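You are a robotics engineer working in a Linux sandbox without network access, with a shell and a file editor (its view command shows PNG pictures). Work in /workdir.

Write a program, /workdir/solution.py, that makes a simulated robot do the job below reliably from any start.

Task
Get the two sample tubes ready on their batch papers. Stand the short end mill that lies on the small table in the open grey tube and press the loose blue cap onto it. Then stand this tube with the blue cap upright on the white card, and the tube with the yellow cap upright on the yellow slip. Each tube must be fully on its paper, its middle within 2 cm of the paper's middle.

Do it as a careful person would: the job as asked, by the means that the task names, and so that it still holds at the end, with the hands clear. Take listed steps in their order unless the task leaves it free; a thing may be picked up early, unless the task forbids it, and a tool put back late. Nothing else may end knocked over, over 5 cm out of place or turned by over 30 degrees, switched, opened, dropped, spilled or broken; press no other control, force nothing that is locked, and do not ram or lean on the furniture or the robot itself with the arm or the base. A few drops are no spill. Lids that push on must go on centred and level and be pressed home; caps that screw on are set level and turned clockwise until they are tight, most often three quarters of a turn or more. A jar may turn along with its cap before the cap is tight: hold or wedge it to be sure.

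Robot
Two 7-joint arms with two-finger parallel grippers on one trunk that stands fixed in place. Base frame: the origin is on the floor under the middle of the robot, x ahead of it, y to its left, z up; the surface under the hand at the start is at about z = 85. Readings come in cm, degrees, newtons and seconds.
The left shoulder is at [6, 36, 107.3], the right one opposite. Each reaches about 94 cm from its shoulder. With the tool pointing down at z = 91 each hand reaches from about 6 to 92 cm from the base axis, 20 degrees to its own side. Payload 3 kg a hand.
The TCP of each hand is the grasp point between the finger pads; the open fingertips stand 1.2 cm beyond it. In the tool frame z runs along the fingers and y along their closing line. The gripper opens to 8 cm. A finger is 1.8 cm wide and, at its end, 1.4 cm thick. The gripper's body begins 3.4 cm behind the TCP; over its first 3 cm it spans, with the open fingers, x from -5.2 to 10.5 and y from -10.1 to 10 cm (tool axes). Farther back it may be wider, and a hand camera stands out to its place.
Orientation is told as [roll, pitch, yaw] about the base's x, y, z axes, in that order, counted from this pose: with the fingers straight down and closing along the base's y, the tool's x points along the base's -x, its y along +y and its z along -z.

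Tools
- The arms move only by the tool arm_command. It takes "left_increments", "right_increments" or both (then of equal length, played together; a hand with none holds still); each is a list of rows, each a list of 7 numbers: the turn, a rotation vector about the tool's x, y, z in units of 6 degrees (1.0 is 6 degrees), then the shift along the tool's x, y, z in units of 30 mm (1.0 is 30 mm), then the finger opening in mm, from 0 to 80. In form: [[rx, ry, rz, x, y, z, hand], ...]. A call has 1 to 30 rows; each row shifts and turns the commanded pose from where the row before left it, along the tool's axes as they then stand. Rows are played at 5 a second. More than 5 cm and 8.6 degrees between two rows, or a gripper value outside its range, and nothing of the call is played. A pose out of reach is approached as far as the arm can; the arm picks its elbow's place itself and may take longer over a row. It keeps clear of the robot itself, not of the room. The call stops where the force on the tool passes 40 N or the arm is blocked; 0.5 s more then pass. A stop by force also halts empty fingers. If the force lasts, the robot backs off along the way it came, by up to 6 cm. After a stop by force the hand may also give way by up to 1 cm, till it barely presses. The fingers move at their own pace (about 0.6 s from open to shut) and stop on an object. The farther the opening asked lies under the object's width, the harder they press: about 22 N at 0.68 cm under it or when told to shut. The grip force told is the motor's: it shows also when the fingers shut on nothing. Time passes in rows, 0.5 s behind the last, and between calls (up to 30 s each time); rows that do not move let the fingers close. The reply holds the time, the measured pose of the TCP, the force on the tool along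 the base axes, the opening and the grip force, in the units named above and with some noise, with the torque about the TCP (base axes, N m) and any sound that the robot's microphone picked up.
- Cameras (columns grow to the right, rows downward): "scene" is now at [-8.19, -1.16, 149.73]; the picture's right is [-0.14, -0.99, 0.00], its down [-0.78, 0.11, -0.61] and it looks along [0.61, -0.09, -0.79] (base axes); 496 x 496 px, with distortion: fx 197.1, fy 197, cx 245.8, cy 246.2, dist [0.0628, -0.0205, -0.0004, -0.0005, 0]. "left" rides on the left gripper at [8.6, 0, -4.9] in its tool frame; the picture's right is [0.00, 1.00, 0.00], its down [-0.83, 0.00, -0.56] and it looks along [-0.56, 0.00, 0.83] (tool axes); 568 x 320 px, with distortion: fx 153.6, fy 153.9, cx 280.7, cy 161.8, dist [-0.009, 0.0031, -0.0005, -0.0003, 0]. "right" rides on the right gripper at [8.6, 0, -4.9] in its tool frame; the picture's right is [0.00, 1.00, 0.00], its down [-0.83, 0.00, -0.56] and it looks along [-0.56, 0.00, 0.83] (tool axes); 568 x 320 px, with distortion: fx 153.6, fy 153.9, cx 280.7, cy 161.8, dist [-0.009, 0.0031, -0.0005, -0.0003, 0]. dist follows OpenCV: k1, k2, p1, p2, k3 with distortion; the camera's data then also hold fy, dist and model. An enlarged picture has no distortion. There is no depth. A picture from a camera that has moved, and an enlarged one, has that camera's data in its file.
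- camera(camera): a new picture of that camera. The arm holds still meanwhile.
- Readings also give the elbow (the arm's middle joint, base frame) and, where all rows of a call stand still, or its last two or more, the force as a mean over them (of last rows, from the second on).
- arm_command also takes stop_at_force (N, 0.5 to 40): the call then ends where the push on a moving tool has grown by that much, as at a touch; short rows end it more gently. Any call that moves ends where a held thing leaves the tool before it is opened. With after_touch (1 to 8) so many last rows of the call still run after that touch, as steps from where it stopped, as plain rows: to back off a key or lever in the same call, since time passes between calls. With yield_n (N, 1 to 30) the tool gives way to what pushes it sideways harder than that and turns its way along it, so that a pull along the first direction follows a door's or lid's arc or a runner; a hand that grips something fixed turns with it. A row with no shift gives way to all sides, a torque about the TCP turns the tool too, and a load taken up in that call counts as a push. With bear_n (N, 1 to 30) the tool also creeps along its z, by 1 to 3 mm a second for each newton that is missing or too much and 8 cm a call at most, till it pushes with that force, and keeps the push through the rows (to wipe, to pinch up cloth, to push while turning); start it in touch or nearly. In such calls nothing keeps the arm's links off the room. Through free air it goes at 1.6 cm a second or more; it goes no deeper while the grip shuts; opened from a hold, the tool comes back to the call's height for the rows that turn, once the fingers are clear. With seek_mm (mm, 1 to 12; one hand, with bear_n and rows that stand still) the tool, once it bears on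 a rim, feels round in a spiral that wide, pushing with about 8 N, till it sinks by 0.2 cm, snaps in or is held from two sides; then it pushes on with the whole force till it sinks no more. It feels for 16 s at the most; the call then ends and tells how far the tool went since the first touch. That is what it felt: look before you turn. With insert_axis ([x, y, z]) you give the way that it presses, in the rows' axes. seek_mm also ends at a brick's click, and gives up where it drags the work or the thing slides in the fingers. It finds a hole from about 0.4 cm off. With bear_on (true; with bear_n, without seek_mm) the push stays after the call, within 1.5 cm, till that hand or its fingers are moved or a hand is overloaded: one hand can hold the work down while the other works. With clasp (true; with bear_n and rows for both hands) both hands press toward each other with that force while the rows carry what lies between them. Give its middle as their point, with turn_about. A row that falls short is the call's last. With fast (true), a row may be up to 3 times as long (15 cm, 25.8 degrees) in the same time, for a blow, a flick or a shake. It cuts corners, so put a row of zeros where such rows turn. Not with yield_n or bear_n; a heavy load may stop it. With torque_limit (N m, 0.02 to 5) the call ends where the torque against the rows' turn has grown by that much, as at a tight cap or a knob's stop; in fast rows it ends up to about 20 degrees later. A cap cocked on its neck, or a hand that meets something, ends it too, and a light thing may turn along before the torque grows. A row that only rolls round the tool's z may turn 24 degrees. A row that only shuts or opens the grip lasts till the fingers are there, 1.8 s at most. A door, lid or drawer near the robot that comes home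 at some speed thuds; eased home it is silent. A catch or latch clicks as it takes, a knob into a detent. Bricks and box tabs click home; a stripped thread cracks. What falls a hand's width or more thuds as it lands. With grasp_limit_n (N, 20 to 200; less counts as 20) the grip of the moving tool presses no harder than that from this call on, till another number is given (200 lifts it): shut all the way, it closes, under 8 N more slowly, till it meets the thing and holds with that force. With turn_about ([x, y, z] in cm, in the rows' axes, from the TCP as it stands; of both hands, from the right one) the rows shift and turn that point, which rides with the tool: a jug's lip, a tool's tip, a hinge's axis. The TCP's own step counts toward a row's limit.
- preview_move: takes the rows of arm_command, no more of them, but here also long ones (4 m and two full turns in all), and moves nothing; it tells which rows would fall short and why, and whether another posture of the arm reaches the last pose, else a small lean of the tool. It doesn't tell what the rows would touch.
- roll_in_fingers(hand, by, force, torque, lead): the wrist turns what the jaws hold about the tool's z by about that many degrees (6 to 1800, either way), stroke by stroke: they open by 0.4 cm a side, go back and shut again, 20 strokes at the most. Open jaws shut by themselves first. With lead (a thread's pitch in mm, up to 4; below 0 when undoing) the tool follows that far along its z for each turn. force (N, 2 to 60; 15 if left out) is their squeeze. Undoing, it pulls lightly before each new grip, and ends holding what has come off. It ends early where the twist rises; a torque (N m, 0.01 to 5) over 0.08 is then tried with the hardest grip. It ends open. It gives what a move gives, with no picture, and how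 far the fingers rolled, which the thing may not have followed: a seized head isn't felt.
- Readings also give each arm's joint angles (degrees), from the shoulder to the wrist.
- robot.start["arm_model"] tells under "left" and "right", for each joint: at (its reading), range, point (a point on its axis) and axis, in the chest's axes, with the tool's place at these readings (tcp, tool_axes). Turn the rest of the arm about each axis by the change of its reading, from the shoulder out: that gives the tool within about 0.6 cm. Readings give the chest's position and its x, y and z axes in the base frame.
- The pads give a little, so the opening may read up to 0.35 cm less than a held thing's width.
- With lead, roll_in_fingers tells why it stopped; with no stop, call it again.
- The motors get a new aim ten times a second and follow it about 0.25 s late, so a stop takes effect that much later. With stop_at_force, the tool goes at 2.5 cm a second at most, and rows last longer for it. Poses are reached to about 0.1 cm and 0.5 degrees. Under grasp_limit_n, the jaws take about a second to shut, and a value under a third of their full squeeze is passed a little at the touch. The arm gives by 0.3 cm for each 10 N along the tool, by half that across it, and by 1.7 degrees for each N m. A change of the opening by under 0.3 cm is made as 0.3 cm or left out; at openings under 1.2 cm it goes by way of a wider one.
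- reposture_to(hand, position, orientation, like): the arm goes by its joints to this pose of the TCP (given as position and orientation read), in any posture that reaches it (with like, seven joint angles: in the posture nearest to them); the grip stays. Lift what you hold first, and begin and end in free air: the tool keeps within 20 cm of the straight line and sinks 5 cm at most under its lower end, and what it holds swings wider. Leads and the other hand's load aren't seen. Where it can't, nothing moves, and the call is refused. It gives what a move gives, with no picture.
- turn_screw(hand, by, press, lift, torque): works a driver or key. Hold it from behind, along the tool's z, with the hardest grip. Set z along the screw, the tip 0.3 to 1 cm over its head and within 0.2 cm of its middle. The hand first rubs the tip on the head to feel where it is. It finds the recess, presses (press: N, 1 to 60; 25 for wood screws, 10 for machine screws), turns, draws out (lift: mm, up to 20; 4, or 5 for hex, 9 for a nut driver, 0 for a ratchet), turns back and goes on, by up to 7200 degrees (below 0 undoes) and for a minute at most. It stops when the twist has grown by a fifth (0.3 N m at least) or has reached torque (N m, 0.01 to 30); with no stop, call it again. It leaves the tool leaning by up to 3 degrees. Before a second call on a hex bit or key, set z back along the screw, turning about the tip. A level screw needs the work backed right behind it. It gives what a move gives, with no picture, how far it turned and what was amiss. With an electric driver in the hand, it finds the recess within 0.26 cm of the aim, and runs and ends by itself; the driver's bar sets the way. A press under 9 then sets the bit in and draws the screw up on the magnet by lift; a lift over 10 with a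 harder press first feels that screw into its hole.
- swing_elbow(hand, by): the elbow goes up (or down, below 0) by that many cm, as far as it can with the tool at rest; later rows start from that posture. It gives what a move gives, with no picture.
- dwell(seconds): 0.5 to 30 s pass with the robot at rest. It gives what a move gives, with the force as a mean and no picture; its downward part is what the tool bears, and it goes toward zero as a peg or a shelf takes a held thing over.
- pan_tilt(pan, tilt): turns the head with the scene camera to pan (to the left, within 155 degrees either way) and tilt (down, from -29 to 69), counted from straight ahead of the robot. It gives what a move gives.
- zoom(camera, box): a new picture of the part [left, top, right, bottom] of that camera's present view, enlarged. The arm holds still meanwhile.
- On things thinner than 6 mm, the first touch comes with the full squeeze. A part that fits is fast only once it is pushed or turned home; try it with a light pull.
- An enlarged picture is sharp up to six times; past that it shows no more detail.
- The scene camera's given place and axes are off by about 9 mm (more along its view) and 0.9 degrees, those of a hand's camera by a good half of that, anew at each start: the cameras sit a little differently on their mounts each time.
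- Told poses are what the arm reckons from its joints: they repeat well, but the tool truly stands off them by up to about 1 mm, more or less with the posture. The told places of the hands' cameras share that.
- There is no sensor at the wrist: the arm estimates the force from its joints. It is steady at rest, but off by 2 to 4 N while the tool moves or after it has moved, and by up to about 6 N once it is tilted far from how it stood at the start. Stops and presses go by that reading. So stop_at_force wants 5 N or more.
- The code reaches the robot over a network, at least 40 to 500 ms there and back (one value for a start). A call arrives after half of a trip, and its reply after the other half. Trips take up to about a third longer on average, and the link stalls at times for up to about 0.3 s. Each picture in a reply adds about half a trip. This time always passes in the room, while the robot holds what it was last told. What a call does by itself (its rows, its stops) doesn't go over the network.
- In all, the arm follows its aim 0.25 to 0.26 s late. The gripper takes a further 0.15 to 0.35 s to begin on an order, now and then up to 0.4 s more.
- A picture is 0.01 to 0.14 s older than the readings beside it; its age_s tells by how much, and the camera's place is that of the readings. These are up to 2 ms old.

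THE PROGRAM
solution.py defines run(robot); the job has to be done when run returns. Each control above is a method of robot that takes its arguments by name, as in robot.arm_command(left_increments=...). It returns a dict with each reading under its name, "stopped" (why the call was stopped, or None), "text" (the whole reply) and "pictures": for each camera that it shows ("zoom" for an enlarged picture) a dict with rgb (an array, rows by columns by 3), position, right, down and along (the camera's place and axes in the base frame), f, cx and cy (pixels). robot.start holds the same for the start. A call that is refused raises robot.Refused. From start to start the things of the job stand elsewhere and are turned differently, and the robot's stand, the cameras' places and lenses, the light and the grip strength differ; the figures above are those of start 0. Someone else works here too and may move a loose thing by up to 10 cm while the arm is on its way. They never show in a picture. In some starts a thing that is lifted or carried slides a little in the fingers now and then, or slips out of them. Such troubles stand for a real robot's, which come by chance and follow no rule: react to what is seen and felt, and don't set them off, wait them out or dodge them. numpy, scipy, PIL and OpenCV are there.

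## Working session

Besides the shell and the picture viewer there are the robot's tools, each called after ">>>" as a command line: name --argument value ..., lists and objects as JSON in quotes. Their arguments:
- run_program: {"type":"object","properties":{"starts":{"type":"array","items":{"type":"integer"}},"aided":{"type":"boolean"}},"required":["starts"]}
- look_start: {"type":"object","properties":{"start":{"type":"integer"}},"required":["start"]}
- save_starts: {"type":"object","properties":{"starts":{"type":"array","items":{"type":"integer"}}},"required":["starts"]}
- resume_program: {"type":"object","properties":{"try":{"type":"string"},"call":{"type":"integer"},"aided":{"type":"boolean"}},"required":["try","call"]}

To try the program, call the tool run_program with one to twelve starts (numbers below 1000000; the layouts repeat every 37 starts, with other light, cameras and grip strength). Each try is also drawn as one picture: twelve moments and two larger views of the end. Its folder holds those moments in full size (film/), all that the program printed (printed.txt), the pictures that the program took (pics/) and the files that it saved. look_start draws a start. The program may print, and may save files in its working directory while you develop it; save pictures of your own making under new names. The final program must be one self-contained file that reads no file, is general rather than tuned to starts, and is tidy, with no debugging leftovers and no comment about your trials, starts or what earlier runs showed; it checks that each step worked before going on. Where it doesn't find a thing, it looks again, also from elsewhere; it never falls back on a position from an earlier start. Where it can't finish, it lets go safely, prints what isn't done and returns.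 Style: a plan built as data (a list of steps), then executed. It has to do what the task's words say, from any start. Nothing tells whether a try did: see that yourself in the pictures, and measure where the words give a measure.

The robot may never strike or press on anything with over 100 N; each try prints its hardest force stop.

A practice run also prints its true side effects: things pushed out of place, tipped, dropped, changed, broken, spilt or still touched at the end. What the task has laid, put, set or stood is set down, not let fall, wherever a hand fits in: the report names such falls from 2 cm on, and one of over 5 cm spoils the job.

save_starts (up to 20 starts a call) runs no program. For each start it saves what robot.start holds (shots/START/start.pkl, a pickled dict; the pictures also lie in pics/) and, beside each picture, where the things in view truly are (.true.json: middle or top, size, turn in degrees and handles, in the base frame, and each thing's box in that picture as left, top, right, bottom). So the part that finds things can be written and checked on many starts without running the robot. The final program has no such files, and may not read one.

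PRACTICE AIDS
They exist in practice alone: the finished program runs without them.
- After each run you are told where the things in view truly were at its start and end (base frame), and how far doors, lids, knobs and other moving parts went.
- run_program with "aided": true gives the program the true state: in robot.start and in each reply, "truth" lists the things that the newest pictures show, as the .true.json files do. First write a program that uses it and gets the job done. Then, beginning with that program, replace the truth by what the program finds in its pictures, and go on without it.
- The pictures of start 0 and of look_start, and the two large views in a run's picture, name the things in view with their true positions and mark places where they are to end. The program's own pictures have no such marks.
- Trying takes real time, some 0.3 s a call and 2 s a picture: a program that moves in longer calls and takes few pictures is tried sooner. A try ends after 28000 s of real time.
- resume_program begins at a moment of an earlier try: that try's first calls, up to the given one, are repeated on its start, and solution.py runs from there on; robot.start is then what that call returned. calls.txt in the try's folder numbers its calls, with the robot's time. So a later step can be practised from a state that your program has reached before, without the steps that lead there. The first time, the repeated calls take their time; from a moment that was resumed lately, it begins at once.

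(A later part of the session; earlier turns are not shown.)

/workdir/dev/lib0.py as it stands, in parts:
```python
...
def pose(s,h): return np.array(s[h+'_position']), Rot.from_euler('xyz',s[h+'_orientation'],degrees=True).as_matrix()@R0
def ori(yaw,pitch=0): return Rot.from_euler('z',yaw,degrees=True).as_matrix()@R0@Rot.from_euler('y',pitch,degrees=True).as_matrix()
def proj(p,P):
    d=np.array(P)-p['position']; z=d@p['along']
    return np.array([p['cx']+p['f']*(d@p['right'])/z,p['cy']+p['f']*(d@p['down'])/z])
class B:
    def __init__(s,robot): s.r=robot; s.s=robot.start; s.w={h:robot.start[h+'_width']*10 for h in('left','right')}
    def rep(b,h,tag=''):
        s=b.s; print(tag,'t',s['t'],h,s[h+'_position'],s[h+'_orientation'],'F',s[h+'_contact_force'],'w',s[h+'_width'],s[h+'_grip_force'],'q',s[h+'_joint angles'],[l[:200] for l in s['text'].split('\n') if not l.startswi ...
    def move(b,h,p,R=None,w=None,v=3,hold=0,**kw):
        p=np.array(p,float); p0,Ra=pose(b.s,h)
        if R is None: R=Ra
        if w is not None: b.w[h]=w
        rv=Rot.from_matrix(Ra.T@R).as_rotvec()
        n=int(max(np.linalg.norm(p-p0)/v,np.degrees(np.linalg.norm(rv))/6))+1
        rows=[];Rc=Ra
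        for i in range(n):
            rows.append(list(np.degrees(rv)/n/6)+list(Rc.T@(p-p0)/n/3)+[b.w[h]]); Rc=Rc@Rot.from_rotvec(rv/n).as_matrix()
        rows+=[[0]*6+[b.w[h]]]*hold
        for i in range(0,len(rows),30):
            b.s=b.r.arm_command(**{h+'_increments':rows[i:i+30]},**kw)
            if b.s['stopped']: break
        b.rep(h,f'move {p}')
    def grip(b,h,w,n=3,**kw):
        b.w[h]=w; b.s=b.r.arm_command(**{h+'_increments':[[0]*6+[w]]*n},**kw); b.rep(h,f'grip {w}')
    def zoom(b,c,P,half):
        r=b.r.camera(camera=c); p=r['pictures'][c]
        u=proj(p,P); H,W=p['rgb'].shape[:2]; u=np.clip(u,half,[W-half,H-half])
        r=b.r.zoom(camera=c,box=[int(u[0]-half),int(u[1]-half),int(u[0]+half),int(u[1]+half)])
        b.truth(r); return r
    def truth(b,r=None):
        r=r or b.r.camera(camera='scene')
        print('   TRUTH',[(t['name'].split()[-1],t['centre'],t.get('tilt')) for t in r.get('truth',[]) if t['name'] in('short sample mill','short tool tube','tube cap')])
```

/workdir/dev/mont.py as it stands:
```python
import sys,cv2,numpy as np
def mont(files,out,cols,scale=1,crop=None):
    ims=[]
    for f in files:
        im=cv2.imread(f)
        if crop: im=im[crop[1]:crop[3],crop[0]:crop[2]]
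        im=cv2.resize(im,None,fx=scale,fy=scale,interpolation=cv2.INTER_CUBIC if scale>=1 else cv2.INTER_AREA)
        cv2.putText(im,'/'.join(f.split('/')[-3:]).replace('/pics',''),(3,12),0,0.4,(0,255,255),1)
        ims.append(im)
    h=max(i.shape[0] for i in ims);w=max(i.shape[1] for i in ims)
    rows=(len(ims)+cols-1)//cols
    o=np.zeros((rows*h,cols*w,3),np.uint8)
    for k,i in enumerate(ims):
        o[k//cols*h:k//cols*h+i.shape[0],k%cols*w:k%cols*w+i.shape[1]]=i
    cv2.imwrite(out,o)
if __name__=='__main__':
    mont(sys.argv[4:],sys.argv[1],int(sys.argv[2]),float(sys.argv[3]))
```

>>> run_program --starts '[6]' --aided true

```text
start 6: the program ran to its end; ended at 62 s after 52 calls; force stops 0; side effects: none; picture: runs/005_start6/film.png
truly, at the start (base frame, cm): short sample mill middle [66.5, 2.0, 85.5], turned 90.0 degrees; tube top [51.5, -12.9, 85.4], turned -173.0 degrees; short tool tube middle [51.5, -12.9, 89.7], turned -173.0 degrees; batch card middle [78.0, -29.0, 85.0], turned 90.0 degrees; short tool tube middle [61.5, 24.0, 89.7], turned 169.0 degrees; spent batch slip middle [76.0, 15.0, 85.0], its own corners [[79.8, 8.7, 85.0], [79.8, 21.3, 85.0], [72.2, 21.3, 85.0], [72.2, 8.6, 85.0]], 100% lying open; tube cap middle [61.5, 24.0, 94.0], turned 169.0 degrees; rubber stamp middle [60.0, -32.0, 88.9], turned 90.0 degrees; ink pad middle [43.0, -27.0, 85.8], turned 90.0 degrees; tube cap middle [64.0, -19.0, 85.7], turned 90.0 degrees; sample cup middle [40.0, -5.0, 88.0], turned 90.0 degrees
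truly, at the end (base frame, cm): short sample mill middle [71.8, -5.2, 85.5], turned -98.0 degrees; tube top [51.5, -13.0, 85.4], turned -172.0 degrees; short tool tube middle [51.5, -13.0, 89.7], turned -172.0 degrees; batch card middle [78.0, -29.0, 85.0], turned 90.0 degrees; short tool tube middle [61.5, 24.0, 89.7], turned 169.0 degrees; spent batch slip middle [76.0, 15.0, 85.0], its own corners [[79.8, 8.7, 85.0], [79.8, 21.3, 85.0], [72.2, 21.3, 85.0], [72.2, 8.6, 85.0]], 100% lying open; tube cap middle [51.5, -13.0, 94.0], turned 90.0 degrees; sample cup middle [40.0, -5.0, 88.0], turned 90.0 degrees; ink pad middle [43.0, -27.0, 85.8], turned 90.0 degrees; rubber stamp middle [60.0, -32.0, 88.9], turned 90.0 degrees; tube cap middle [61.5, 24.0, 94.0], turned 169.0 degrees; bottle cap middle [46.0, -73.0, 98.0], turned 90.0 degrees
truly, parts that move: emergency stop slides from 0 (shut) to 8 (open) mm: -0 at the start, -0 to -0 on the way, -0 at the end
.9  96.5] t 45.0 left [51.46, -12.93, 96.53] [-0.1, 0.0, 0.0] F [0.1, 0.1, -1.5] w 3.17 25.6 q [43.9, 26.7, 3.7, 97.3, -1.9, 56.0, 48.3] []
move [ 51.5 -12.9  96.2] t 46.1 left [51.45, -12.93, 96.23] [0.0, 0.1, 0.0] F [0.5, 0.0, -0.5] w 3.17 25.7 q [43.9, 26.9, 3.7, 97.5, -1.9, 55.7, 48.3] []
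move [ 51.5 -12.9  96. ] t 47.3 left [51.55, -12.87, 96.0] [0.0, -0.4, 0.0] F [0.6, 0.0, -0.4] w 3.17 26.2 q [44.0, 27.0, 3.5, 97.8, -2.3, 55.0, 48.5] []
move [ 51.5 -12.9  95.8] t 48.5 left [51.57, -12.9, 95.97] [-0.1, 0.1, -0.1] F [0.2, 1.1, 2.3] w 3.17 26.0 q [43.8, 27.2, 3.7, 97.4, -1.9, 55.5, 48.1] []
move [ 51.5 -12.9  95.6] t 49.7 left [51.49, -12.98, 95.82] [-0.2, 0.0, -0.1] F [0.1, 1.1, 5.9] w 3.17 26.2 q [43.8, 27.2, 3.7, 97.7, -1.9, 55.1, 48.2] []
move [ 51.5 -12.9  95.4] t 50.9 left [51.48, -12.83, 95.23] [0.2, -0.2, 0.5] F [1.1, 0.1, 3.2] w 3.17 25.8 q [44.1, 27.5, 3.5, 98.1, -2.3, 54.5, 49.0] []
move [ 51.5 -12.9  95.2] t 52.0 left [51.51, -12.95, 95.22] [0.2, 0.1, 0.0] F [0.9, 1.4, 2.7] w 3.17 25.6 q [43.9, 27.8, 3.6, 97.6, -2.1, 54.9, 48.3] []
move [ 51.5 -12.9  95. ] t 53.2 left [51.48, -12.89, 95.1] [0.0, -0.2, -0.5] F [0.6, 0.8, 3.7] w 3.17 26.0 q [43.9, 27.6, 3.7, 98.1, -2.3, 54.2, 48.0] []
move [ 51.5 -12.9  94.8] t 54.4 left [51.57, -12.93, 94.95] [-0.1, -0.1, 0.0] F [0.4, 0.6, 6.8] w 3.17 25.9 q [43.8, 27.9, 3.7, 98.0, -2.1, 54.1, 48.3] []
move [ 51.5 -12.9  94.6] t 55.6 left [51.53, -12.95, 94.9] [-0.3, -0.2, 0.0] F [0.3, 0.4, 11.7] w 3.17 26.5 q [43.8, 27.8, 3.7, 98.2, -2.0, 53.7, 48.3] []
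move [ 51.5 -12.9  94.4] t 56.8 left [51.47, -12.95, 94.73] [-0.2, 0.2, -0.1] F [-0.5, 1.4, 18.2] w 3.17 26.0 q [43.7, 28.1, 3.8, 98.0, -1.9, 54.0, 48.1] ['heard: snap']
move [ 51.5 -12.9  94.2] t 58.0 left [51.55, -12.98, 94.71] [-0.2, -0.2, 0.4] F [-0.9, 1.4, 25.3] w 3.17 26.4 q [43.9, 28.1, 3.6, 98.0, -2.1, 53.7, 48.7] []
   TRUTH [('mill', [71.8, -5.2, 85.5], 90), ('tube', [51.5, -13.0, 89.7], 1), ('tube', [61.5, 24.0, 89.7], 0), ('cap', [51.6, -13.0, 94.0], 1), ('cap', [61.5, 24.0, 94.0], 0)]
grip 50 t 60.3 left [51.55, -12.99, 94.66] [-0.1, -0.2, 0.4] F [-0.4, 0.2, -0.5] w 4.98 0.1 q [44.0, 28.1, 3.6, 98.1, -2.2, 53.7, 48.8] []
move [ 51.5 -12.9 100. ] t 61.6 left [51.4, -12.69, 98.47] [0.5, 0.8, -0.1] F [0.3, -0.4, -1.6] w 4.98 0.0 q [43.5, 25.5, 4.0, 96.0, -1.7, 59.4, 47.9] []
   TRUTH [('mill', [71.8, -5.2, 85.5], 90), ('tube', [51.5, -13.0, 89.7], 0), ('tube', [61.5, 24.0, 89.7], 0), ('cap', [51.5, -13.0, 94.0], 0), ('cap', [61.5, 24.0, 94.0], 0)]
```

```bash
cd /workdir; sed -n 8,32p runs/005_start6/printed.txt | sed 's/, (.tube., .61.5.*//' | cut -c1-300; python3 dev/mont.py dev/m.png 3 1 runs/005_start6/pics/*zoom*.png
```

```text
move [62.55  2.   92.  ] t 12.3 left [62.56, 2.01, 92.01] [0.1, 0.1, 0.1] F [0.5, 0.8, -0.7] w 0.0 20.7 q [22.5, 29.1, 9.5, 101.0, -6.0, 50.4, 34.8] []
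   TRUTH [('mill', [71.8, -5.2, 85.5], 90), ('tube', [51.5, -12.9, 89.7], 0)
move [ 62.55   2.   101.  ] t 14.2 left [62.46, 2.02, 101.0] [0.1, 0.1, 0.0] F [0.9, 0.8, -1.6] w 0.0 20.7 q [22.1, 22.6, 10.3, 97.0, -4.5, 60.8, 33.9] []
[[-0. -1. -0.]
 [-0.  0. -1.]
 [ 1.  0. -0.]]
move [ 51.5  -7.9 106. ] t 18.9 left [51.52, -7.92, 106.0] [-92.3, 89.9, -2.1] F [-1.4, -0.4, -0.9] w 0.0 19.9 q [3.1, 14.0, 28.4, 125.9, 110.5, 65.4, 35.2] []
move [ 51.5 -12.5 104. ] t 20.5 left [51.41, -12.49, 104.0] [76.8, 89.9, 166.4] F [-3.0, 0.2, -0.8] w 0.0 21.0 q [7.0, 20.7, 29.7, 120.2, 112.1, 61.0, 32.8] []
   TRUTH [('mill', [71.8, -5.2, 85.5], 90), ('tube', [51.5, -12.9, 89.7], 0)
   TRUTH [('mill', [71.8, -5.2, 85.5], 90), ('tube', [51.5, -12.9, 89.7], 0)
move [ 51.5 -12.5  95.5] t 25.2 left [51.67, -12.48, 95.58] [-135.4, 90.0, -45.4] F [-2.4, -0.8, -1.2] w 0.0 20.3 q [8.3, 31.8, 27.7, 117.9, 112.2, 62.1, 23.6] []
   TRUTH [('mill', [71.8, -5.2, 85.5], 90), ('tube', [51.5, -12.9, 89.7], 0)
   TRUTH [('mill', [71.8, -5.2, 85.5], 90), ('tube', [51.5, -12.9, 89.7], 0)
grip 30 t 27.5 left [51.63, -12.46, 95.55] [-154.6, 90.0, -64.6] F [-2.2, -0.6, -1.1] w 3.0 0.0 q [8.3, 31.8, 27.8, 118.0, 112.3, 62.1, 23.5] []
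   TRUTH [('mill', [71.8, -5.2, 85.5], 90), ('tube', [51.5, -12.9, 89.7], 0)
move [ 51.5 -12.5 104. ] t 29.3 left [51.41, -12.51, 103.95] [42.1, 90.0, 132.3] F [-2.0, -1.5, -2.4] w 3.0 0.1 q [6.8, 20.7, 30.1, 120.4, 112.8, 60.5, 32.2] []
move [ 64. -19. 104.] t 34.1 left [62.91, -18.44, 103.96] [-5.9, 5.6, 5.2] F [-0.4, 1.2, -1.4] w 5.0 0.0 q [40.4, 65.8, 5.6, 19.2, 3.0, 94.5, 48.4] ['left hand out of reach, approached as far as the arm can: row 20 (row 20: the arm is stretched; short by 0.6 cm and 4.0 degrees)']
move [ 64.  -19.   86.5] t 37.1 left [63.98, -18.94, 86.63] [0.1, 0.2, 0.0] F [0.6, 0.3, -0.3] w 5.0 0.0 q [41.8, 66.2, 3.7, 43.6, -3.5, 70.5, 44.5] []
grip 0 t 38.7 left [63.99, -18.96, 86.62] [0.1, 0.2, 0.0] F [0.4, 0.9, -0.9] w 3.17 26.0 q [41.8, 66.1, 3.7, 43.7, -3.5, 70.4, 44.5] []
move [ 64. -19. 100.] t 41.1 left [63.85, -18.81, 98.52] [0.0, 0.1, 0.0] F [0.2, 0.3, -0.1] w 3.17 26.1 q [42.6, 64.8, 2.7, 28.6, -2.4, 86.6, 43.9] ['left hand out of reach, approached as far as the arm can: row 9 (row 9: the arm is stretched; short by 1.5 cm and 0.0 degrees)']
move [ 51.5 -12.9  99. ] t 43.7 left [51.53, -12.93, 98.9] [0.0, 0.0, 0.0] F [-0.7, -0.4, -1.6] w 3.17 26.2 q [43.9, 25.2, 3.7, 96.0, -1.8, 58.9, 48.1] []
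   TRUTH [('mill', [71.8, -5.2, 85.5], 90), ('tube', [51.5, -12.9, 89.7], 0)
move [ 51.5 -12.9  96.5] t 45.0 left [51.46, -12.93, 96.53] [-0.1, 0.0, 0.0] F [0.1, 0.1, -1.5] w 3.17 25.6 q [43.9, 26.7, 3.7, 97.3, -1.9, 56.0, 48.3] []
move [ 51.5 -12.9  96.2] t 46.1 left [51.45, -12.93, 96.23] [0.0, 0.1, 0.0] F [0.5, 0.0, -0.5] w 3.17 25.7 q [43.9, 26.9, 3.7, 97.5, -1.9, 55.7, 48.3] []
move [ 51.5 -12.9  96. ] t 47.3 left [51.55, -12.87, 96.0] [0.0, -0.4, 0.0] F [0.6, 0.0, -0.4] w 3.17 26.2 q [44.0, 27.0, 3.5, 97.8, -2.3, 55.0, 48.5] []
```

View /workdir/dev/m.png

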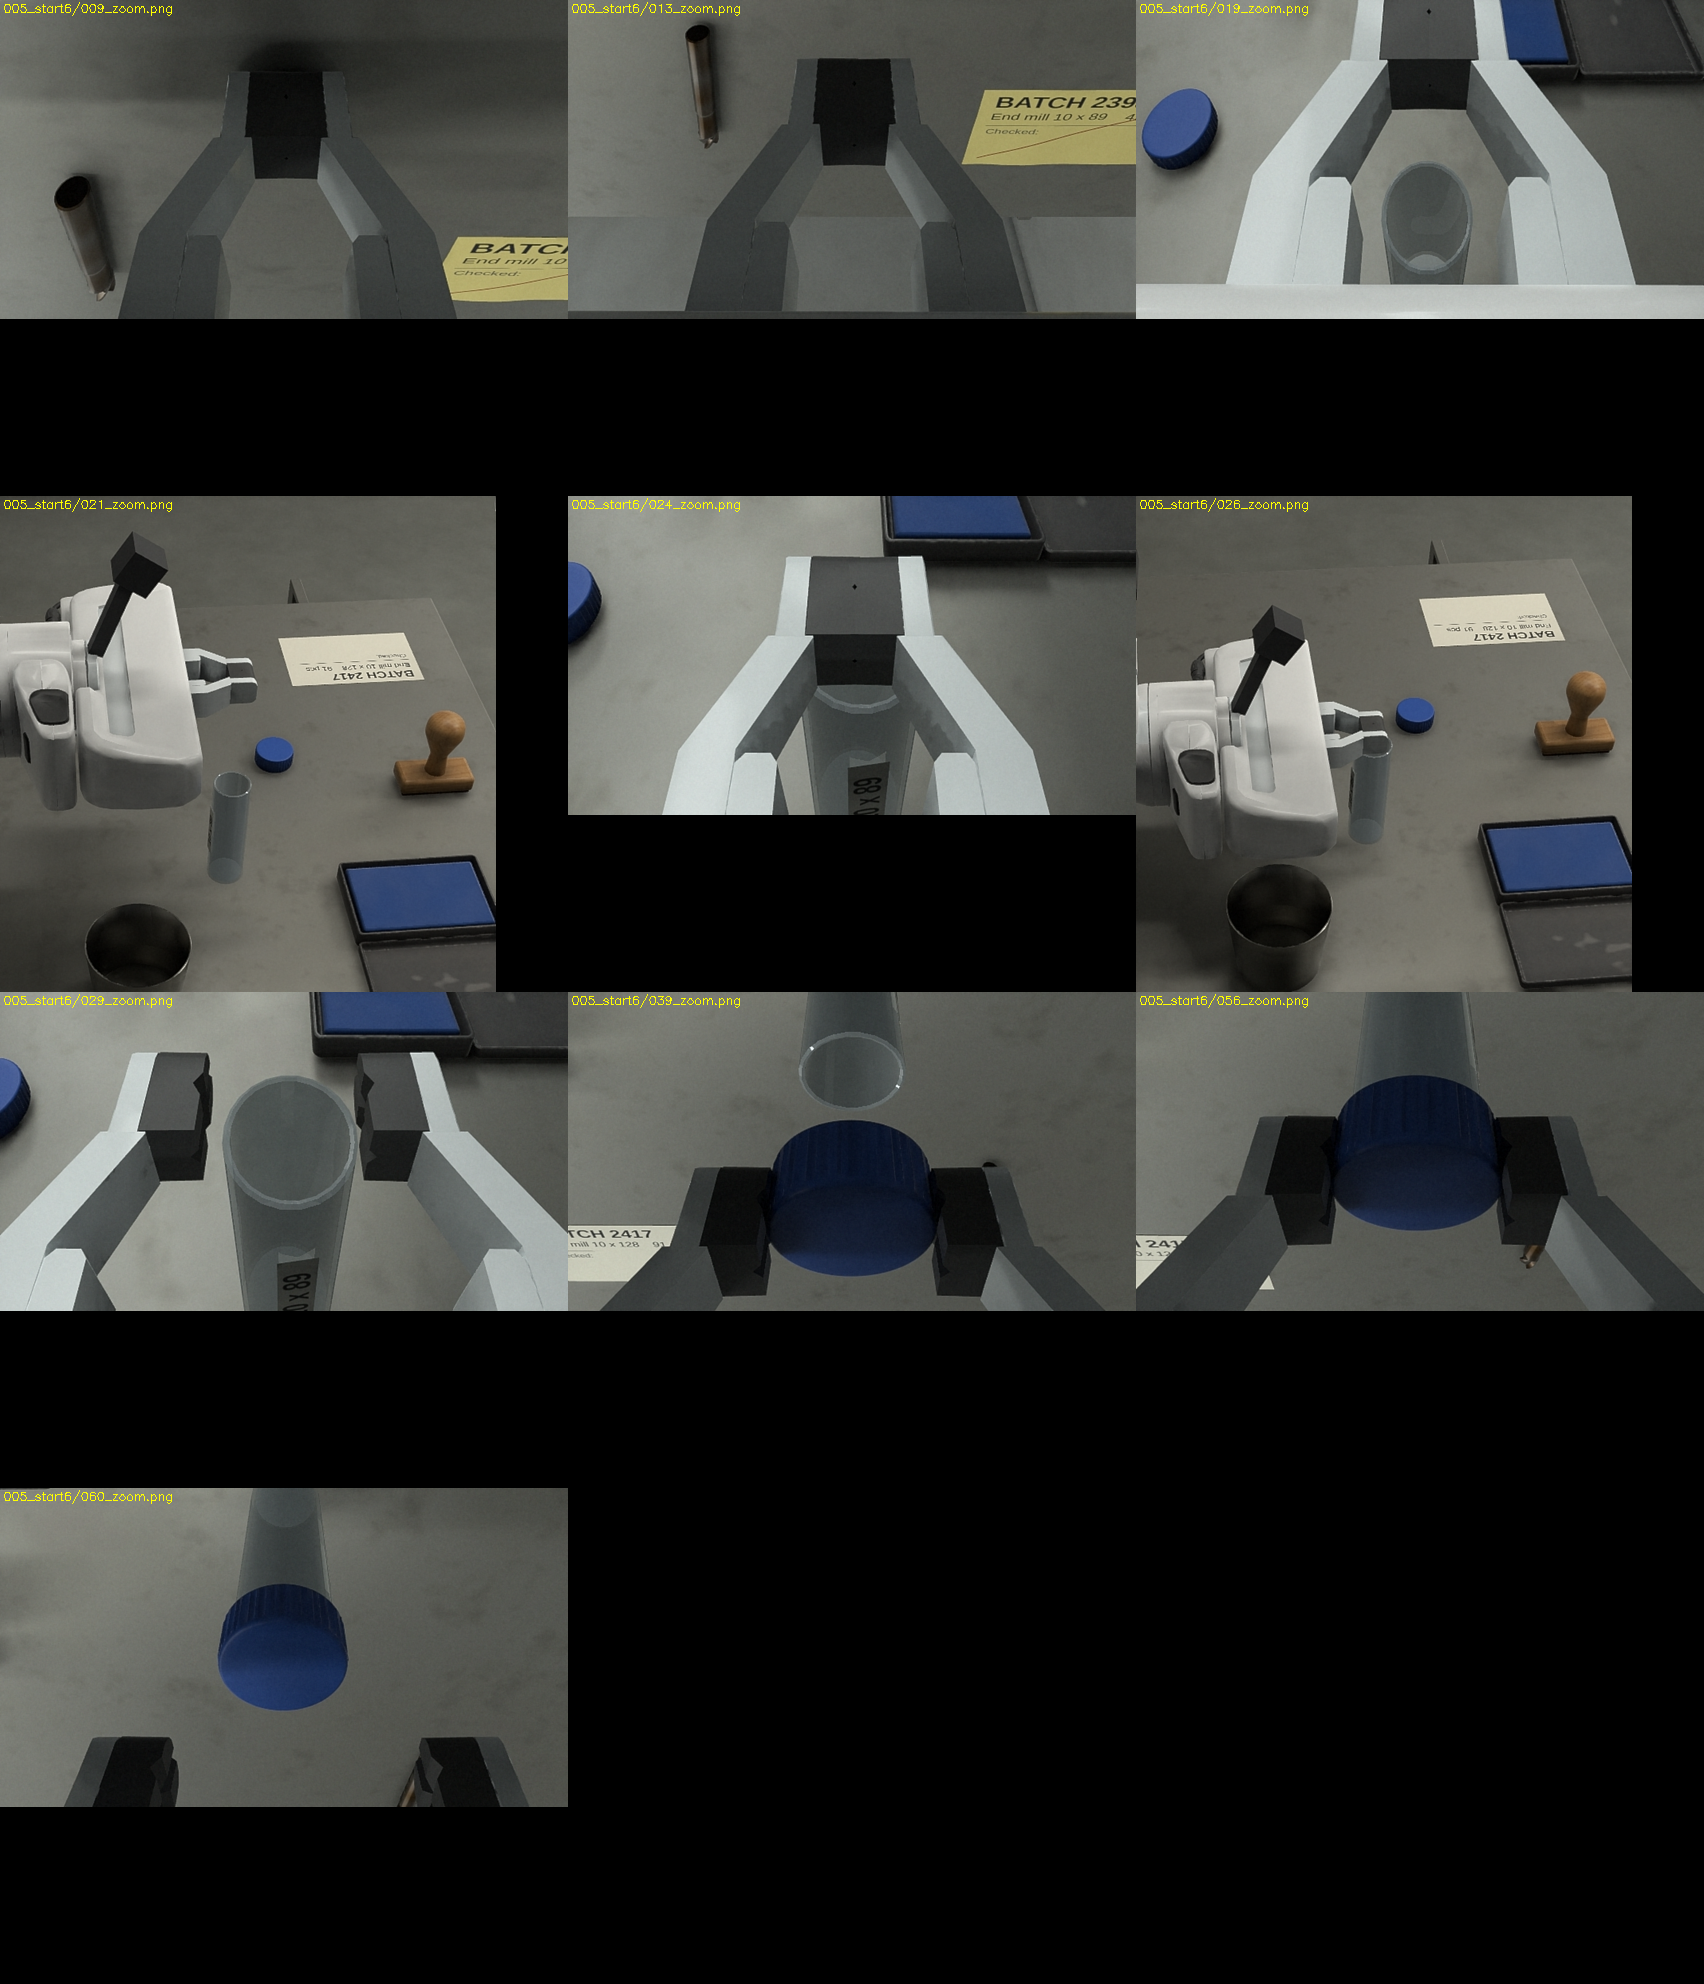

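```bash
cd /workdir; python3 - <<'E'
s=open('dev/lib0.py').read()
s=s.replace("for h in('left','right')}\n","for h in('left','right')}; s.c={h:pose(s.s,h) for h in ('left','right')}\n",1)
s=s.replace("p0,Ra=pose(b.s,h)","p0,Ra=b.c[h]")
s=s.replace("        b.rep(h,f'move {p}')","""        pm,Rm=pose(b.s,h)
        b.c[h]=(p,R) if not b.s['stopped'] and 'reach' not in b.s['text'] else (pm,Rm)
        b.rep(h,f'move {p} err {pm-p} {np.degrees(Rot.from_matrix(Rm@R.T).as_rotvec())}')""")
s=s.replace("s[h+'_position'],s[h+'_orientation'],","").replace("'q',s[h+'_joint angles'],","")
s=s.replace("        print('   TRUTH'","        b.T=r.get('truth',[])\n        print('   TRUTH'").replace("if t['name'] in('short sample mill','short tool tube','tube cap')","if t['name'] in('short sample mill','short tool tube','tube cap') and t['centre'][1]<20").replace('l[:200]','l[:90]')
open('dev/lib0.py','w').write(s)
E
cat dev/lib0.py > solution.py; cat >> solution.py <<'E'
def run(robot):
    b=B(robot); L='left'; Rr='right'
    T=robot.start['truth']
    mill=np.array([t for t in T if t['name']=='short sample mill'][0]['centre'])
    tube=np.array([t for t in T if t['name']=='tube'][0]['top'])
    cap=np.array([t for t in T if t['name']=='tube cap' and t['centre'][2]<87][0]['centre'])
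    b.move(Rr,[45,-35,115],ori(0))
    g=mill+[-4.45+0.5,0,0]
    b.move(L,[g[0],g[1],100],ori(0),30)
    b.move(L,[g[0],g[1],88],v=2)
    b.move(L,[g[0],g[1],86.35],v=0.5)
    b.zoom(L,g,60)
    b.grip(L,0)
    b.move(L,[g[0],g[1],101],v=2)
    b.zoom(L,[g[0],g[1],100],60)
    R=ori(90,90)
    b.move(L,[tube[0],tube[1]+0.85,104],R,v=2)
    b.zoom(L,[tube[0],tube[1],100],60)
    b.zoom('scene',[tube[0],tube[1],98],50)
    b.move(L,[tube[0],tube[1]+0.85,95.5],R,v=0.5,stop_at_force=6)
    b.zoom(L,[tube[0],tube[1],94],50)
    b.grip(L,30)
    b.zoom(L,[tube[0],tube[1],94],50)
    b.move(L,[tube[0],tube[1]+0.85,104],R,v=2)
    b.move(L,[45,30,115],ori(0),50)
    H=Rr
    b.move(H,[cap[0],cap[1],104],ori(0),50)
    b.move(H,[cap[0],cap[1],86.5],ori(0),v=1.5)
    b.grip(H,0)
    b.move(H,[cap[0],cap[1],99],ori(0),v=1.5)
    for off in ([0.1,0],[0,0.2],[-0.2,0],[0,-0.3],[0.3,0],[0,0]):
        b.truth()
        tube=np.array([t for t in b.T if t['name']=='tube'][0]['top'])
        x,y=tube[:2]+off
        print('OFFSET',off,tube)
        b.move(H,[x,y,96.5],ori(0),v=1.5)
        b.move(H,[x,y,95.0],ori(0),v=0.2,hold=2)
        b.zoom(H,[x,y,94],50)
        b.move(H,[x,y,99],ori(0),v=1)
    b.truth()
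E
```

```text
(no output)
```

>>> run_program --starts '[6]' --aided true

```text
start 6: the program ran to its end; ended at 73 s after 64 calls; force stops 0; side effects: tube/cap is still touched; picture: runs/006_start6/film.png
truly, at the start (base frame, cm): short sample mill middle [66.5, 2.0, 85.5], turned 90.0 degrees; tube top [51.5, -12.9, 85.4], turned -173.0 degrees; short tool tube middle [51.5, -12.9, 89.7], turned -173.0 degrees; batch card middle [78.0, -29.0, 85.0], turned 90.0 degrees; short tool tube middle [61.5, 24.0, 89.7], turned 169.0 degrees; spent batch slip middle [76.0, 15.0, 85.0], its own corners [[79.8, 8.7, 85.0], [79.8, 21.3, 85.0], [72.2, 21.3, 85.0], [72.2, 8.6, 85.0]], 100% lying open; tube cap middle [61.5, 24.0, 94.0], turned 169.0 degrees; rubber stamp middle [60.0, -32.0, 88.9], turned 90.0 degrees; ink pad middle [43.0, -27.0, 85.8], turned 90.0 degrees; tube cap middle [64.0, -19.0, 85.7], turned 90.0 degrees; sample cup middle [40.0, -5.0, 88.0], turned 90.0 degrees
truly, at the end (base frame, cm): short sample mill middle [51.0, -12.8, 89.8], turned -179.0 degrees; tube top [51.0, -12.9, 85.4], turned -171.0 degrees; short tool tube middle [51.0, -12.9, 89.7], turned -171.0 degrees; batch card middle [78.0, -29.0, 85.0], turned 90.0 degrees; short tool tube middle [61.5, 24.0, 89.7], turned 169.0 degrees; spent batch slip middle [76.0, 15.0, 85.0], its own corners [[79.8, 8.7, 85.0], [79.8, 21.3, 85.0], [72.2, 21.3, 85.0], [72.2, 8.6, 85.0]], 100% lying open; tube cap middle [51.0, -12.9, 98.4], turned 91.0 degrees; sample cup middle [40.0, -5.0, 88.0], turned 90.0 degrees; ink pad middle [43.0, -27.0, 85.8], turned 90.0 degrees; rubber stamp middle [60.0, -32.0, 88.9], turned 90.0 degrees; tube cap middle [61.5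, 24.0, 94.0], turned 169.0 degrees
truly, parts that move: emergency stop slides from 0 (shut) to 8 (open) mm: -0 at the start, -0 to -0 on the way, -0 at the end
 0.5, -0.4] w 3.17 26.1 []
   TRUTH [('mill', [51.6, -12.8, 89.8], 180), ('tube', [51.5, -12.9, 89.7], 0), ('cap', [51.5, -12.7, 98.3], 1)]
OFFSET [-0.2, 0] [ 51.5 -12.9  85.4]
move [ 51.3 -12.9  96.5] err [ 0.02 -0.05 -0.08] [0. 0. 0.] t 52.2 right F [-0.2, 0.1, -0.1] w 3.17 25.7 []
move [ 51.3 -12.9  95. ] err [0.11 0.1  0.71] [ 0.4 -0.6  0. ] t 54.8 right F [-1.8, 0.1, 14.9] w 3.17 25.7 []
   TRUTH [('mill', [51.6, -12.7, 89.8], 179), ('tube', [51.6, -12.8, 89.7], 1), ('cap', [51.4, -12.8, 95.0], 4)]
move [ 51.3 -12.9  99. ] err [ 0.01 -0.01 -0.09] [0. 0. 0.] t 56.6 right F [-0.5, 0.9, -1.2] w 3.17 26.4 []
   TRUTH [('mill', [51.6, -12.8, 89.8], 180), ('tube', [51.6, -12.9, 89.7], 0), ('cap', [51.3, -12.9, 98.2], 3)]
OFFSET [0, -0.3] [ 51.6 -12.9  85.4]
move [ 51.6 -13.2  96.5] err [ 0.06  0.   -0.05] [0. 0. 0.] t 57.8 right F [-0.2, 0.7, -0.6] w 3.17 25.7 []
move [ 51.6 -13.2  95. ] err [0.14 0.08 0.76] [ 0.4 -0.3  0. ] t 60.3 right F [-1.1, -0.5, 16.1] w 3.17 26.4 []
   TRUTH [('mill', [51.6, -12.7, 89.8], 179), ('tube', [51.6, -12.8, 89.7], 0), ('cap', [51.7, -13.1, 95.0], 1)]
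move [ 51.6 -13.2  99. ] err [-0.01  0.01 -0.1 ] [0. 0. 0.] t 62.2 right F [-0.9, 0.4, -0.4] w 3.17 26.1 []
   TRUTH [('mill', [51.6, -12.8, 89.8], 180), ('tube', [51.6, -12.8, 89.7], 0), ('cap', [51.6, -13.2, 98.2], 1)]
OFFSET [0.3, 0] [ 51.6 -12.8  85.4]
move [ 51.9 -12.8  96.5] err [ 0.01  0.06 -0.08] [0. 0. 0.] t 63.3 right F [-0.3, 1.1, 0.2] w 3.17 25.5 []
move [ 51.9 -12.8  95. ] err [0.04 0.08 0.17] [ 0.1 -0.1  0. ] t 65.8 right F [0.6, -0.3, 5.6] w 3.19 26.0 []
   TRUTH [('mill', [51.6, -12.7, 89.8], 180), ('tube', [51.6, -12.8, 89.7], 0), ('cap', [51.9, -12.8, 94.5], 21)]
move [ 51.9 -12.8  99. ] err [ 0.03 -0.01 -0.12] [0. 0. 0.] t 67.7 right F [-0.3, 0.2, -2.1] w 3.19 25.7 []
   TRUTH [('mill', [51.0, -12.8, 89.8], 180), ('tube', [51.0, -12.9, 89.7], 0), ('cap', [51.9, -12.8, 98.2], 21)]
OFFSET [0, 0] [ 51.  -12.9  85.4]
move [ 51.  -12.9  96.5] err [-0.01 -0.02 -0.09] [0. 0. 0.] t 68.8 right F [-1.0, 1.0, -0.4] w 3.19 26.2 []
move [ 51.  -12.9  95. ] err [0.15 0.05 0.42] [ 0.  -0.4  0. ] t 71.4 right F [-1.1, -0.1, 10.7] w 3.19 26.2 []
   TRUTH [('mill', [51.3, -12.8, 89.9], 177), ('tube', [51.3, -12.9, 89.7], 3), ('cap', [51.1, -12.9, 94.9], 11)]
move [ 51.  -12.9  99. ] err [ 0.    0.   -0.12] [0. 0. 0.] t 73.2 right F [-0.8, 0.2, -1.0] w 3.19 26.2 []
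   TRUTH [('mill', [51.0, -12.8, 89.8], 180), ('tube', [51.0, -12.9, 89.7], 0), ('cap', [51.0, -12.9, 98.4], 10)]
```

```bash
cd /workdir; R=$(ls -d runs/* | tail -1); cat $R/printed.txt | cut -c1-220;  python3 dev/mont.py dev/m.png 4 0.8 $R/pics/*zoom*.png
```

```text
move [ 45. -35. 115.] err [ 0.02 -0.02  0.03] [ 0.1 -0.1  0. ] t 1.6 right F [-0.5, 1.0, -0.3] w 8.0 0.1 []
move [ 62.55   2.   100.  ] err [-0.02 -0.02 -0.02] [ 0.2  0.1 -0. ] t 3.8 left F [0.8, 0.5, -1.3] w 2.94 0.0 []
move [62.55  2.   88.  ] err [0.   0.   0.02] [ 0.1  0.1 -0. ] t 5.7 left F [0.3, 0.7, -1.1] w 2.94 0.0 []
move [62.55  2.   86.35] err [0.02 0.02 0.02] [ 0.1  0.1 -0. ] t 7.1 left F [0.6, 0.2, -0.7] w 2.94 0.2 []
   TRUTH [('mill', [66.5, 2.0, 85.5], 90), ('tube', [51.5, -12.9, 89.7], 0), ('cap', [64.0, -19.0, 85.7], 0)]
grip 0 t 8.9 left F [0.5, 0.1, -0.8] w 0.89 26.3 []
move [ 62.55   2.   101.  ] err [-0.05  0.07  0.09] [ 0.1  0.2 -0. ] t 11.1 left F [0.9, 1.2, -2.0] w 0.89 26.1 []
   TRUTH [('mill', [66.4, 2.1, 100.2], 90), ('tube', [51.5, -12.9, 89.7], 0), ('cap', [64.0, -19.0, 85.7], 0)]
move [ 51.5  -12.05 104.  ] err [0.04 0.01 0.  ] [ 0.24 -0.18  0.  ] t 16.0 left F [-1.6, 0.8, -2.4] w 0.89 25.9 []
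   TRUTH [('mill', [51.5, -12.9, 100.1], 180), ('tube', [51.5, -12.9, 89.7], 0), ('cap', [64.0, -19.0, 85.7], 0)]
   TRUTH [('mill', [51.5, -12.9, 100.1], 180), ('tube', [51.5, -12.9, 89.7], 0), ('cap', [64.0, -19.0, 85.7], 0)]
move [ 51.5  -12.05  95.5 ] err [-0.05  0.01  0.07] [ 0.24 -0.18 -0.1 ] t 20.6 left F [-3.1, -0.1, -2.3] w 0.89 25.6 []
   TRUTH [('mill', [51.5, -12.9, 91.7], 180), ('tube', [51.5, -12.9, 89.7], 0), ('cap', [64.0, -19.0, 85.7], 0)]
grip 30 t 22.5 left F [-3.3, -0.1, -1.6] w 2.98 0.1 []
   TRUTH [('mill', [51.5, -12.8, 89.8], 180), ('tube', [51.5, -12.9, 89.7], 0), ('cap', [64.0, -19.0, 85.7], 0)]
move [ 51.5  -12.05 104.  ] err [-0.03  0.08  0.03] [ 0.36 -0.18 -0.1 ] t 24.3 left F [-1.9, -0.8, -1.7] w 2.98 0.0 []
move [ 45.  30. 115.] err [0.   0.04 0.13] [ 0.1 -0.1 -0.1] t 28.9 left F [-0.6, 0.7, -0.6] w 5.0 0.0 []
move [ 64. -19. 104.] err [ 0.05 -0.02  0.08] [-0.1  0.1  0. ] t 31.5 right F [-0.7, 0.4, 1.1] w 5.0 0.0 []
move [ 64.  -19.   86.5] err [ 0.03  0.   -0.02] [0. 0. 0.] t 34.5 right F [-0.4, 0.1, 0.3] w 5.0 0.2 []
grip 0 t 36.0 right F [-0.6, 0.7, 0.0] w 3.17 26.1 []
move [ 64. -19.  99.] err [0.03 0.02 0.05] [0. 0. 0.] t 38.4 right F [-1.2, -0.1, -0.5] w 3.17 25.5 []
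   TRUTH [('mill', [51.5, -12.8, 89.8], 180), ('tube', [51.5, -12.9, 89.7], 0), ('cap', [64.0, -19.0, 98.3], 0)]
OFFSET [0.1, 0] [ 51.5 -12.9  85.4]
move [ 51.6 -12.9  96.5] err [ 0.   -0.02 -0.01] [0. 0. 0.] t 41.1 right F [-0.2, 0.8, 0.3] w 3.17 26.5 []
move [ 51.6 -12.9  95. ] err [0.06 0.03 0.02] [0. 0. 0.] t 43.7 right F [-0.6, 1.3, 0.5] w 3.17 26.3 []
   TRUTH [('mill', [51.6, -12.8, 89.9], 180), ('tube', [51.5, -12.9, 89.7], 0), ('cap', [51.6, -12.9, 94.3], 6)]
move [ 51.6 -12.9  99. ] err [-0.02  0.   -0.03] [0. 0. 0.] t 45.6 right F [-0.5, 1.1, -1.2] w 3.17 26.3 []
   TRUTH [('mill', [51.5, -12.8, 89.8], 180), ('tube', [51.5, -12.9, 89.7], 0), ('cap', [51.6, -12.9, 98.3], 6)]
OFFSET [0, 0.2] [ 51.5 -12.9  85.4]
move [ 51.5 -12.7  96.5] err [0.04 0.04 0.  ] [0. 0. 0.] t 46.7 right F [-0.5, -0.7, 0.7] w 3.17 25.7 []
move [ 51.5 -12.7  95. ] err [0.17 0.05 0.77] [-0.2 -0.4 -0. ] t 49.3 right F [-2.2, -0.6, 16.2] w 3.17 26.1 []
   TRUTH [('mill', [51.6, -12.8, 89.8], 179), ('tube', [51.6, -12.9, 89.7], 1), ('cap', [51.6, -12.7, 95.1], 1)]
move [ 51.5 -12.7  99. ] err [ 0.06  0.   -0.03] [0. 0. 0.] t 51.1 right F [-0.2, 0.5, -0.4] w 3.17 26.1 []
   TRUTH [('mill', [51.6, -12.8, 89.8], 180), ('tube', [51.5, -12.9, 89.7], 0), ('cap', [51.5, -12.7, 98.3], 1)]
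OFFSET [-0.2, 0] [ 51.5 -12.9  85.4]
move [ 51.3 -12.9  96.5] err [ 0.02 -0.05 -0.08] [0. 0. 0.] t 52.2 right F [-0.2, 0.1, -0.1] w 3.17 25.7 []
move [ 51.3 -12.9  95. ] err [0.11 0.1  0.71] [ 0.4 -0.6  0. ] t 54.8 right F [-1.8, 0.1, 14.9] w 3.17 25.7 []
   TRUTH [('mill', [51.6, -12.7, 89.8], 179), ('tube', [51.6, -12.8, 89.7], 1), ('cap', [51.4, -12.8, 95.0], 4)]
move [ 51.3 -12.9  99. ] err [ 0.01 -0.01 -0.09] [0. 0. 0.] t 56.6 right F [-0.5, 0.9, -1.2] w 3.17 26.4 []
   TRUTH [('mill', [51.6, -12.8, 89.8], 180), ('tube', [51.6, -12.9, 89.7], 0), ('cap', [51.3, -12.9, 98.2], 3)]
OFFSET [0, -0.3] [ 51.6 -12.9  85.4]
move [ 51.6 -13.2  96.5] err [ 0.06  0.   -0.05] [0. 0. 0.] t 57.8 right F [-0.2, 0.7, -0.6] w 3.17 25.7 []
move [ 51.6 -13.2  95. ] err [0.14 0.08 0.76] [ 0.4 -0.3  0. ] t 60.3 right F [-1.1, -0.5, 16.1] w 3.17 26.4 []
   TRUTH [('mill', [51.6, -12.7, 89.8], 179), ('tube', [51.6, -12.8, 89.7], 0), ('cap', [51.7, -13.1, 95.0], 1)]
move [ 51.6 -13.2  99. ] err [-0.01  0.01 -0.1 ] [0. 0. 0.] t 62.2 right F [-0.9, 0.4, -0.4] w 3.17 26.1 []
   TRUTH [('mill', [51.6, -12.8, 89.8], 180), ('tube', [51.6, -12.8, 89.7], 0), ('cap', [51.6, -13.2, 98.2], 1)]
OFFSET [0.3, 0] [ 51.6 -12.8  85.4]
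move [ 51.9 -12.8  96.5] err [ 0.01  0.06 -0.08] [0. 0. 0.] t 63.3 right F [-0.3, 1.1, 0.2] w 3.17 25.5 []
move [ 51.9 -12.8  95. ] err [0.04 0.08 0.17] [ 0.1 -0.1  0. ] t 65.8 right F [0.6, -0.3, 5.6] w 3.19 26.0 []
   TRUTH [('mill', [51.6, -12.7, 89.8], 180), ('tube', [51.6, -12.8, 89.7], 0), ('cap', [51.9, -12.8, 94.5], 21)]
move [ 51.9 -12.8  99. ] err [ 0.03 -0.01 -0.12] [0. 0. 0.] t 67.7 right F [-0.3, 0.2, -2.1] w 3.19 25.7 []
   TRUTH [('mill', [51.0, -12.8, 89.8], 180), ('tube', [51.0, -12.9, 89.7], 0), ('cap', [51.9, -12.8, 98.2], 21)]
OFFSET [0, 0] [ 51.  -12.9  85.4]
move [ 51.  -12.9  96.5] err [-0.01 -0.02 -0.09] [0. 0. 0.] t 68.8 right F [-1.0, 1.0, -0.4] w 3.19 26.2 []
move [ 51.  -12.9  95. ] err [0.15 0.05 0.42] [ 0.  -0.4  0. ] t 71.4 right F [-1.1, -0.1, 10.7] w 3.19 26.2 []
   TRUTH [('mill', [51.3, -12.8, 89.9], 177), ('tube', [51.3, -12.9, 89.7], 3), ('cap', [51.1, -12.9, 94.9], 11)]
move [ 51.  -12.9  99. ] err [ 0.    0.   -0.12] [0. 0. 0.] t 73.2 right F [-0.8, 0.2, -1.0] w 3.19 26.2 []
   TRUTH [('mill', [51.0, -12.8, 89.8], 180), ('tube', [51.0, -12.9, 89.7], 0), ('cap', [51.0, -12.9, 98.4], 10)]
```

View /workdir/dev/m.png

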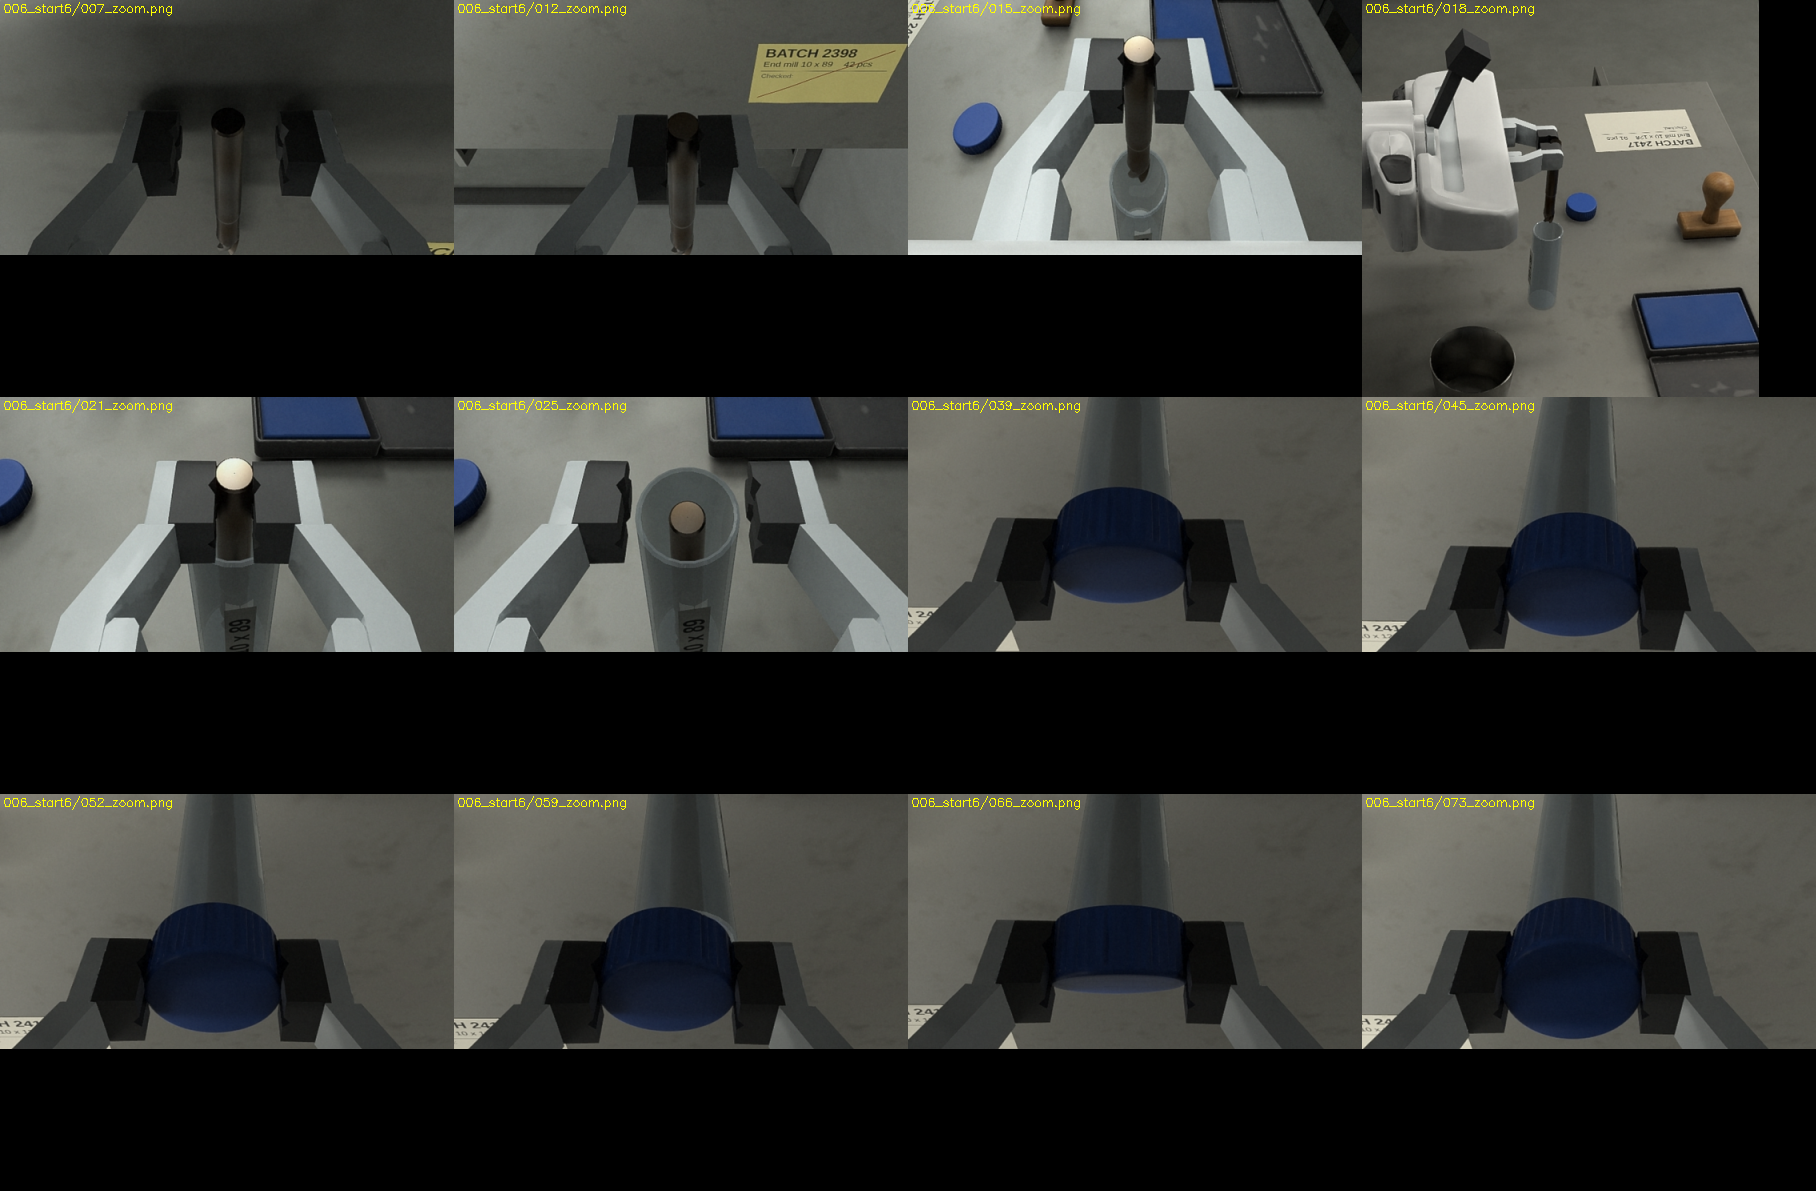

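```bash
cd /workdir; cat dev/lib0.py > solution.py; cat >> solution.py <<'E'
def both(b,goals):
    rows={};n=1
    for h,(p,R) in goals.items():
        p0,Ra=b.c[h]; rv=Rot.from_matrix(Ra.T@R).as_rotvec()
        n=max(n,int(max(np.linalg.norm(p-p0)/4,np.degrees(np.linalg.norm(rv))/7))+1)
    for h,(p,R) in goals.items():
        p0,Ra=b.c[h]; rv=Rot.from_matrix(Ra.T@R).as_rotvec(); Rc=Ra; rr=[]
        for i in range(n):
            rr.append(list(np.degrees(rv)/n/6)+list(Rc.T@(p-p0)/n/3)+[80]); Rc=Rc@Rot.from_rotvec(rv/n).as_matrix()
        rows[h+'_increments']=rr; b.c[h]=(p,R)
    b.s=b.r.arm_command(**rows)
    for h in goals: b.rep(h,str(b.s[h+'_joint angles']))
def run(robot):
    b=B(robot); out=[]
    def keep(r,name):
        for c,p in r['pictures'].items():
            q=dict(p); q['rgb']=cv2.imencode('.png',p['rgb'])[1]
            out.append(dict(name=name if c=='zoom' else name+'_'+c,pic=q,truth=r.get('truth'),state={k:v for k,v in r.items() if k not in('pictures','truth')}))
    keep(robot.start,'start')
    for i,(x,y,z,yaw) in enumerate([(42,21,104,0),(64,22,103,-50),(56,28,117,-90)]):
        both(b,{'left':(np.array([x,y,z],float),ori(yaw)),'right':(np.array([x,-y,z],float),ori(-yaw))})
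        for h in('left','right'): keep(robot.camera(camera=h),f'p{i}')
    r=robot.camera(camera='scene'); keep(r,'p2'); p=r['pictures']['scene']
    for k,(y0,y1) in enumerate([(-52,52),(-5,45),(-45,5)]):
        U=np.array([proj(p,[x,y,z]) for x in(22,92) for y in(y0,y1) for z in(85,95)])
        lo=np.clip(U.min(0),0,496);hi=np.clip(U.max(0),0,496)
        keep(robot.zoom(camera='scene',box=[int(lo[0]),int(lo[1]),int(hi[0]),int(hi[1])]),f'z{k}')
    pickle.dump(out,open('data.pkl','wb'))
E
```

```text
(no output)
```

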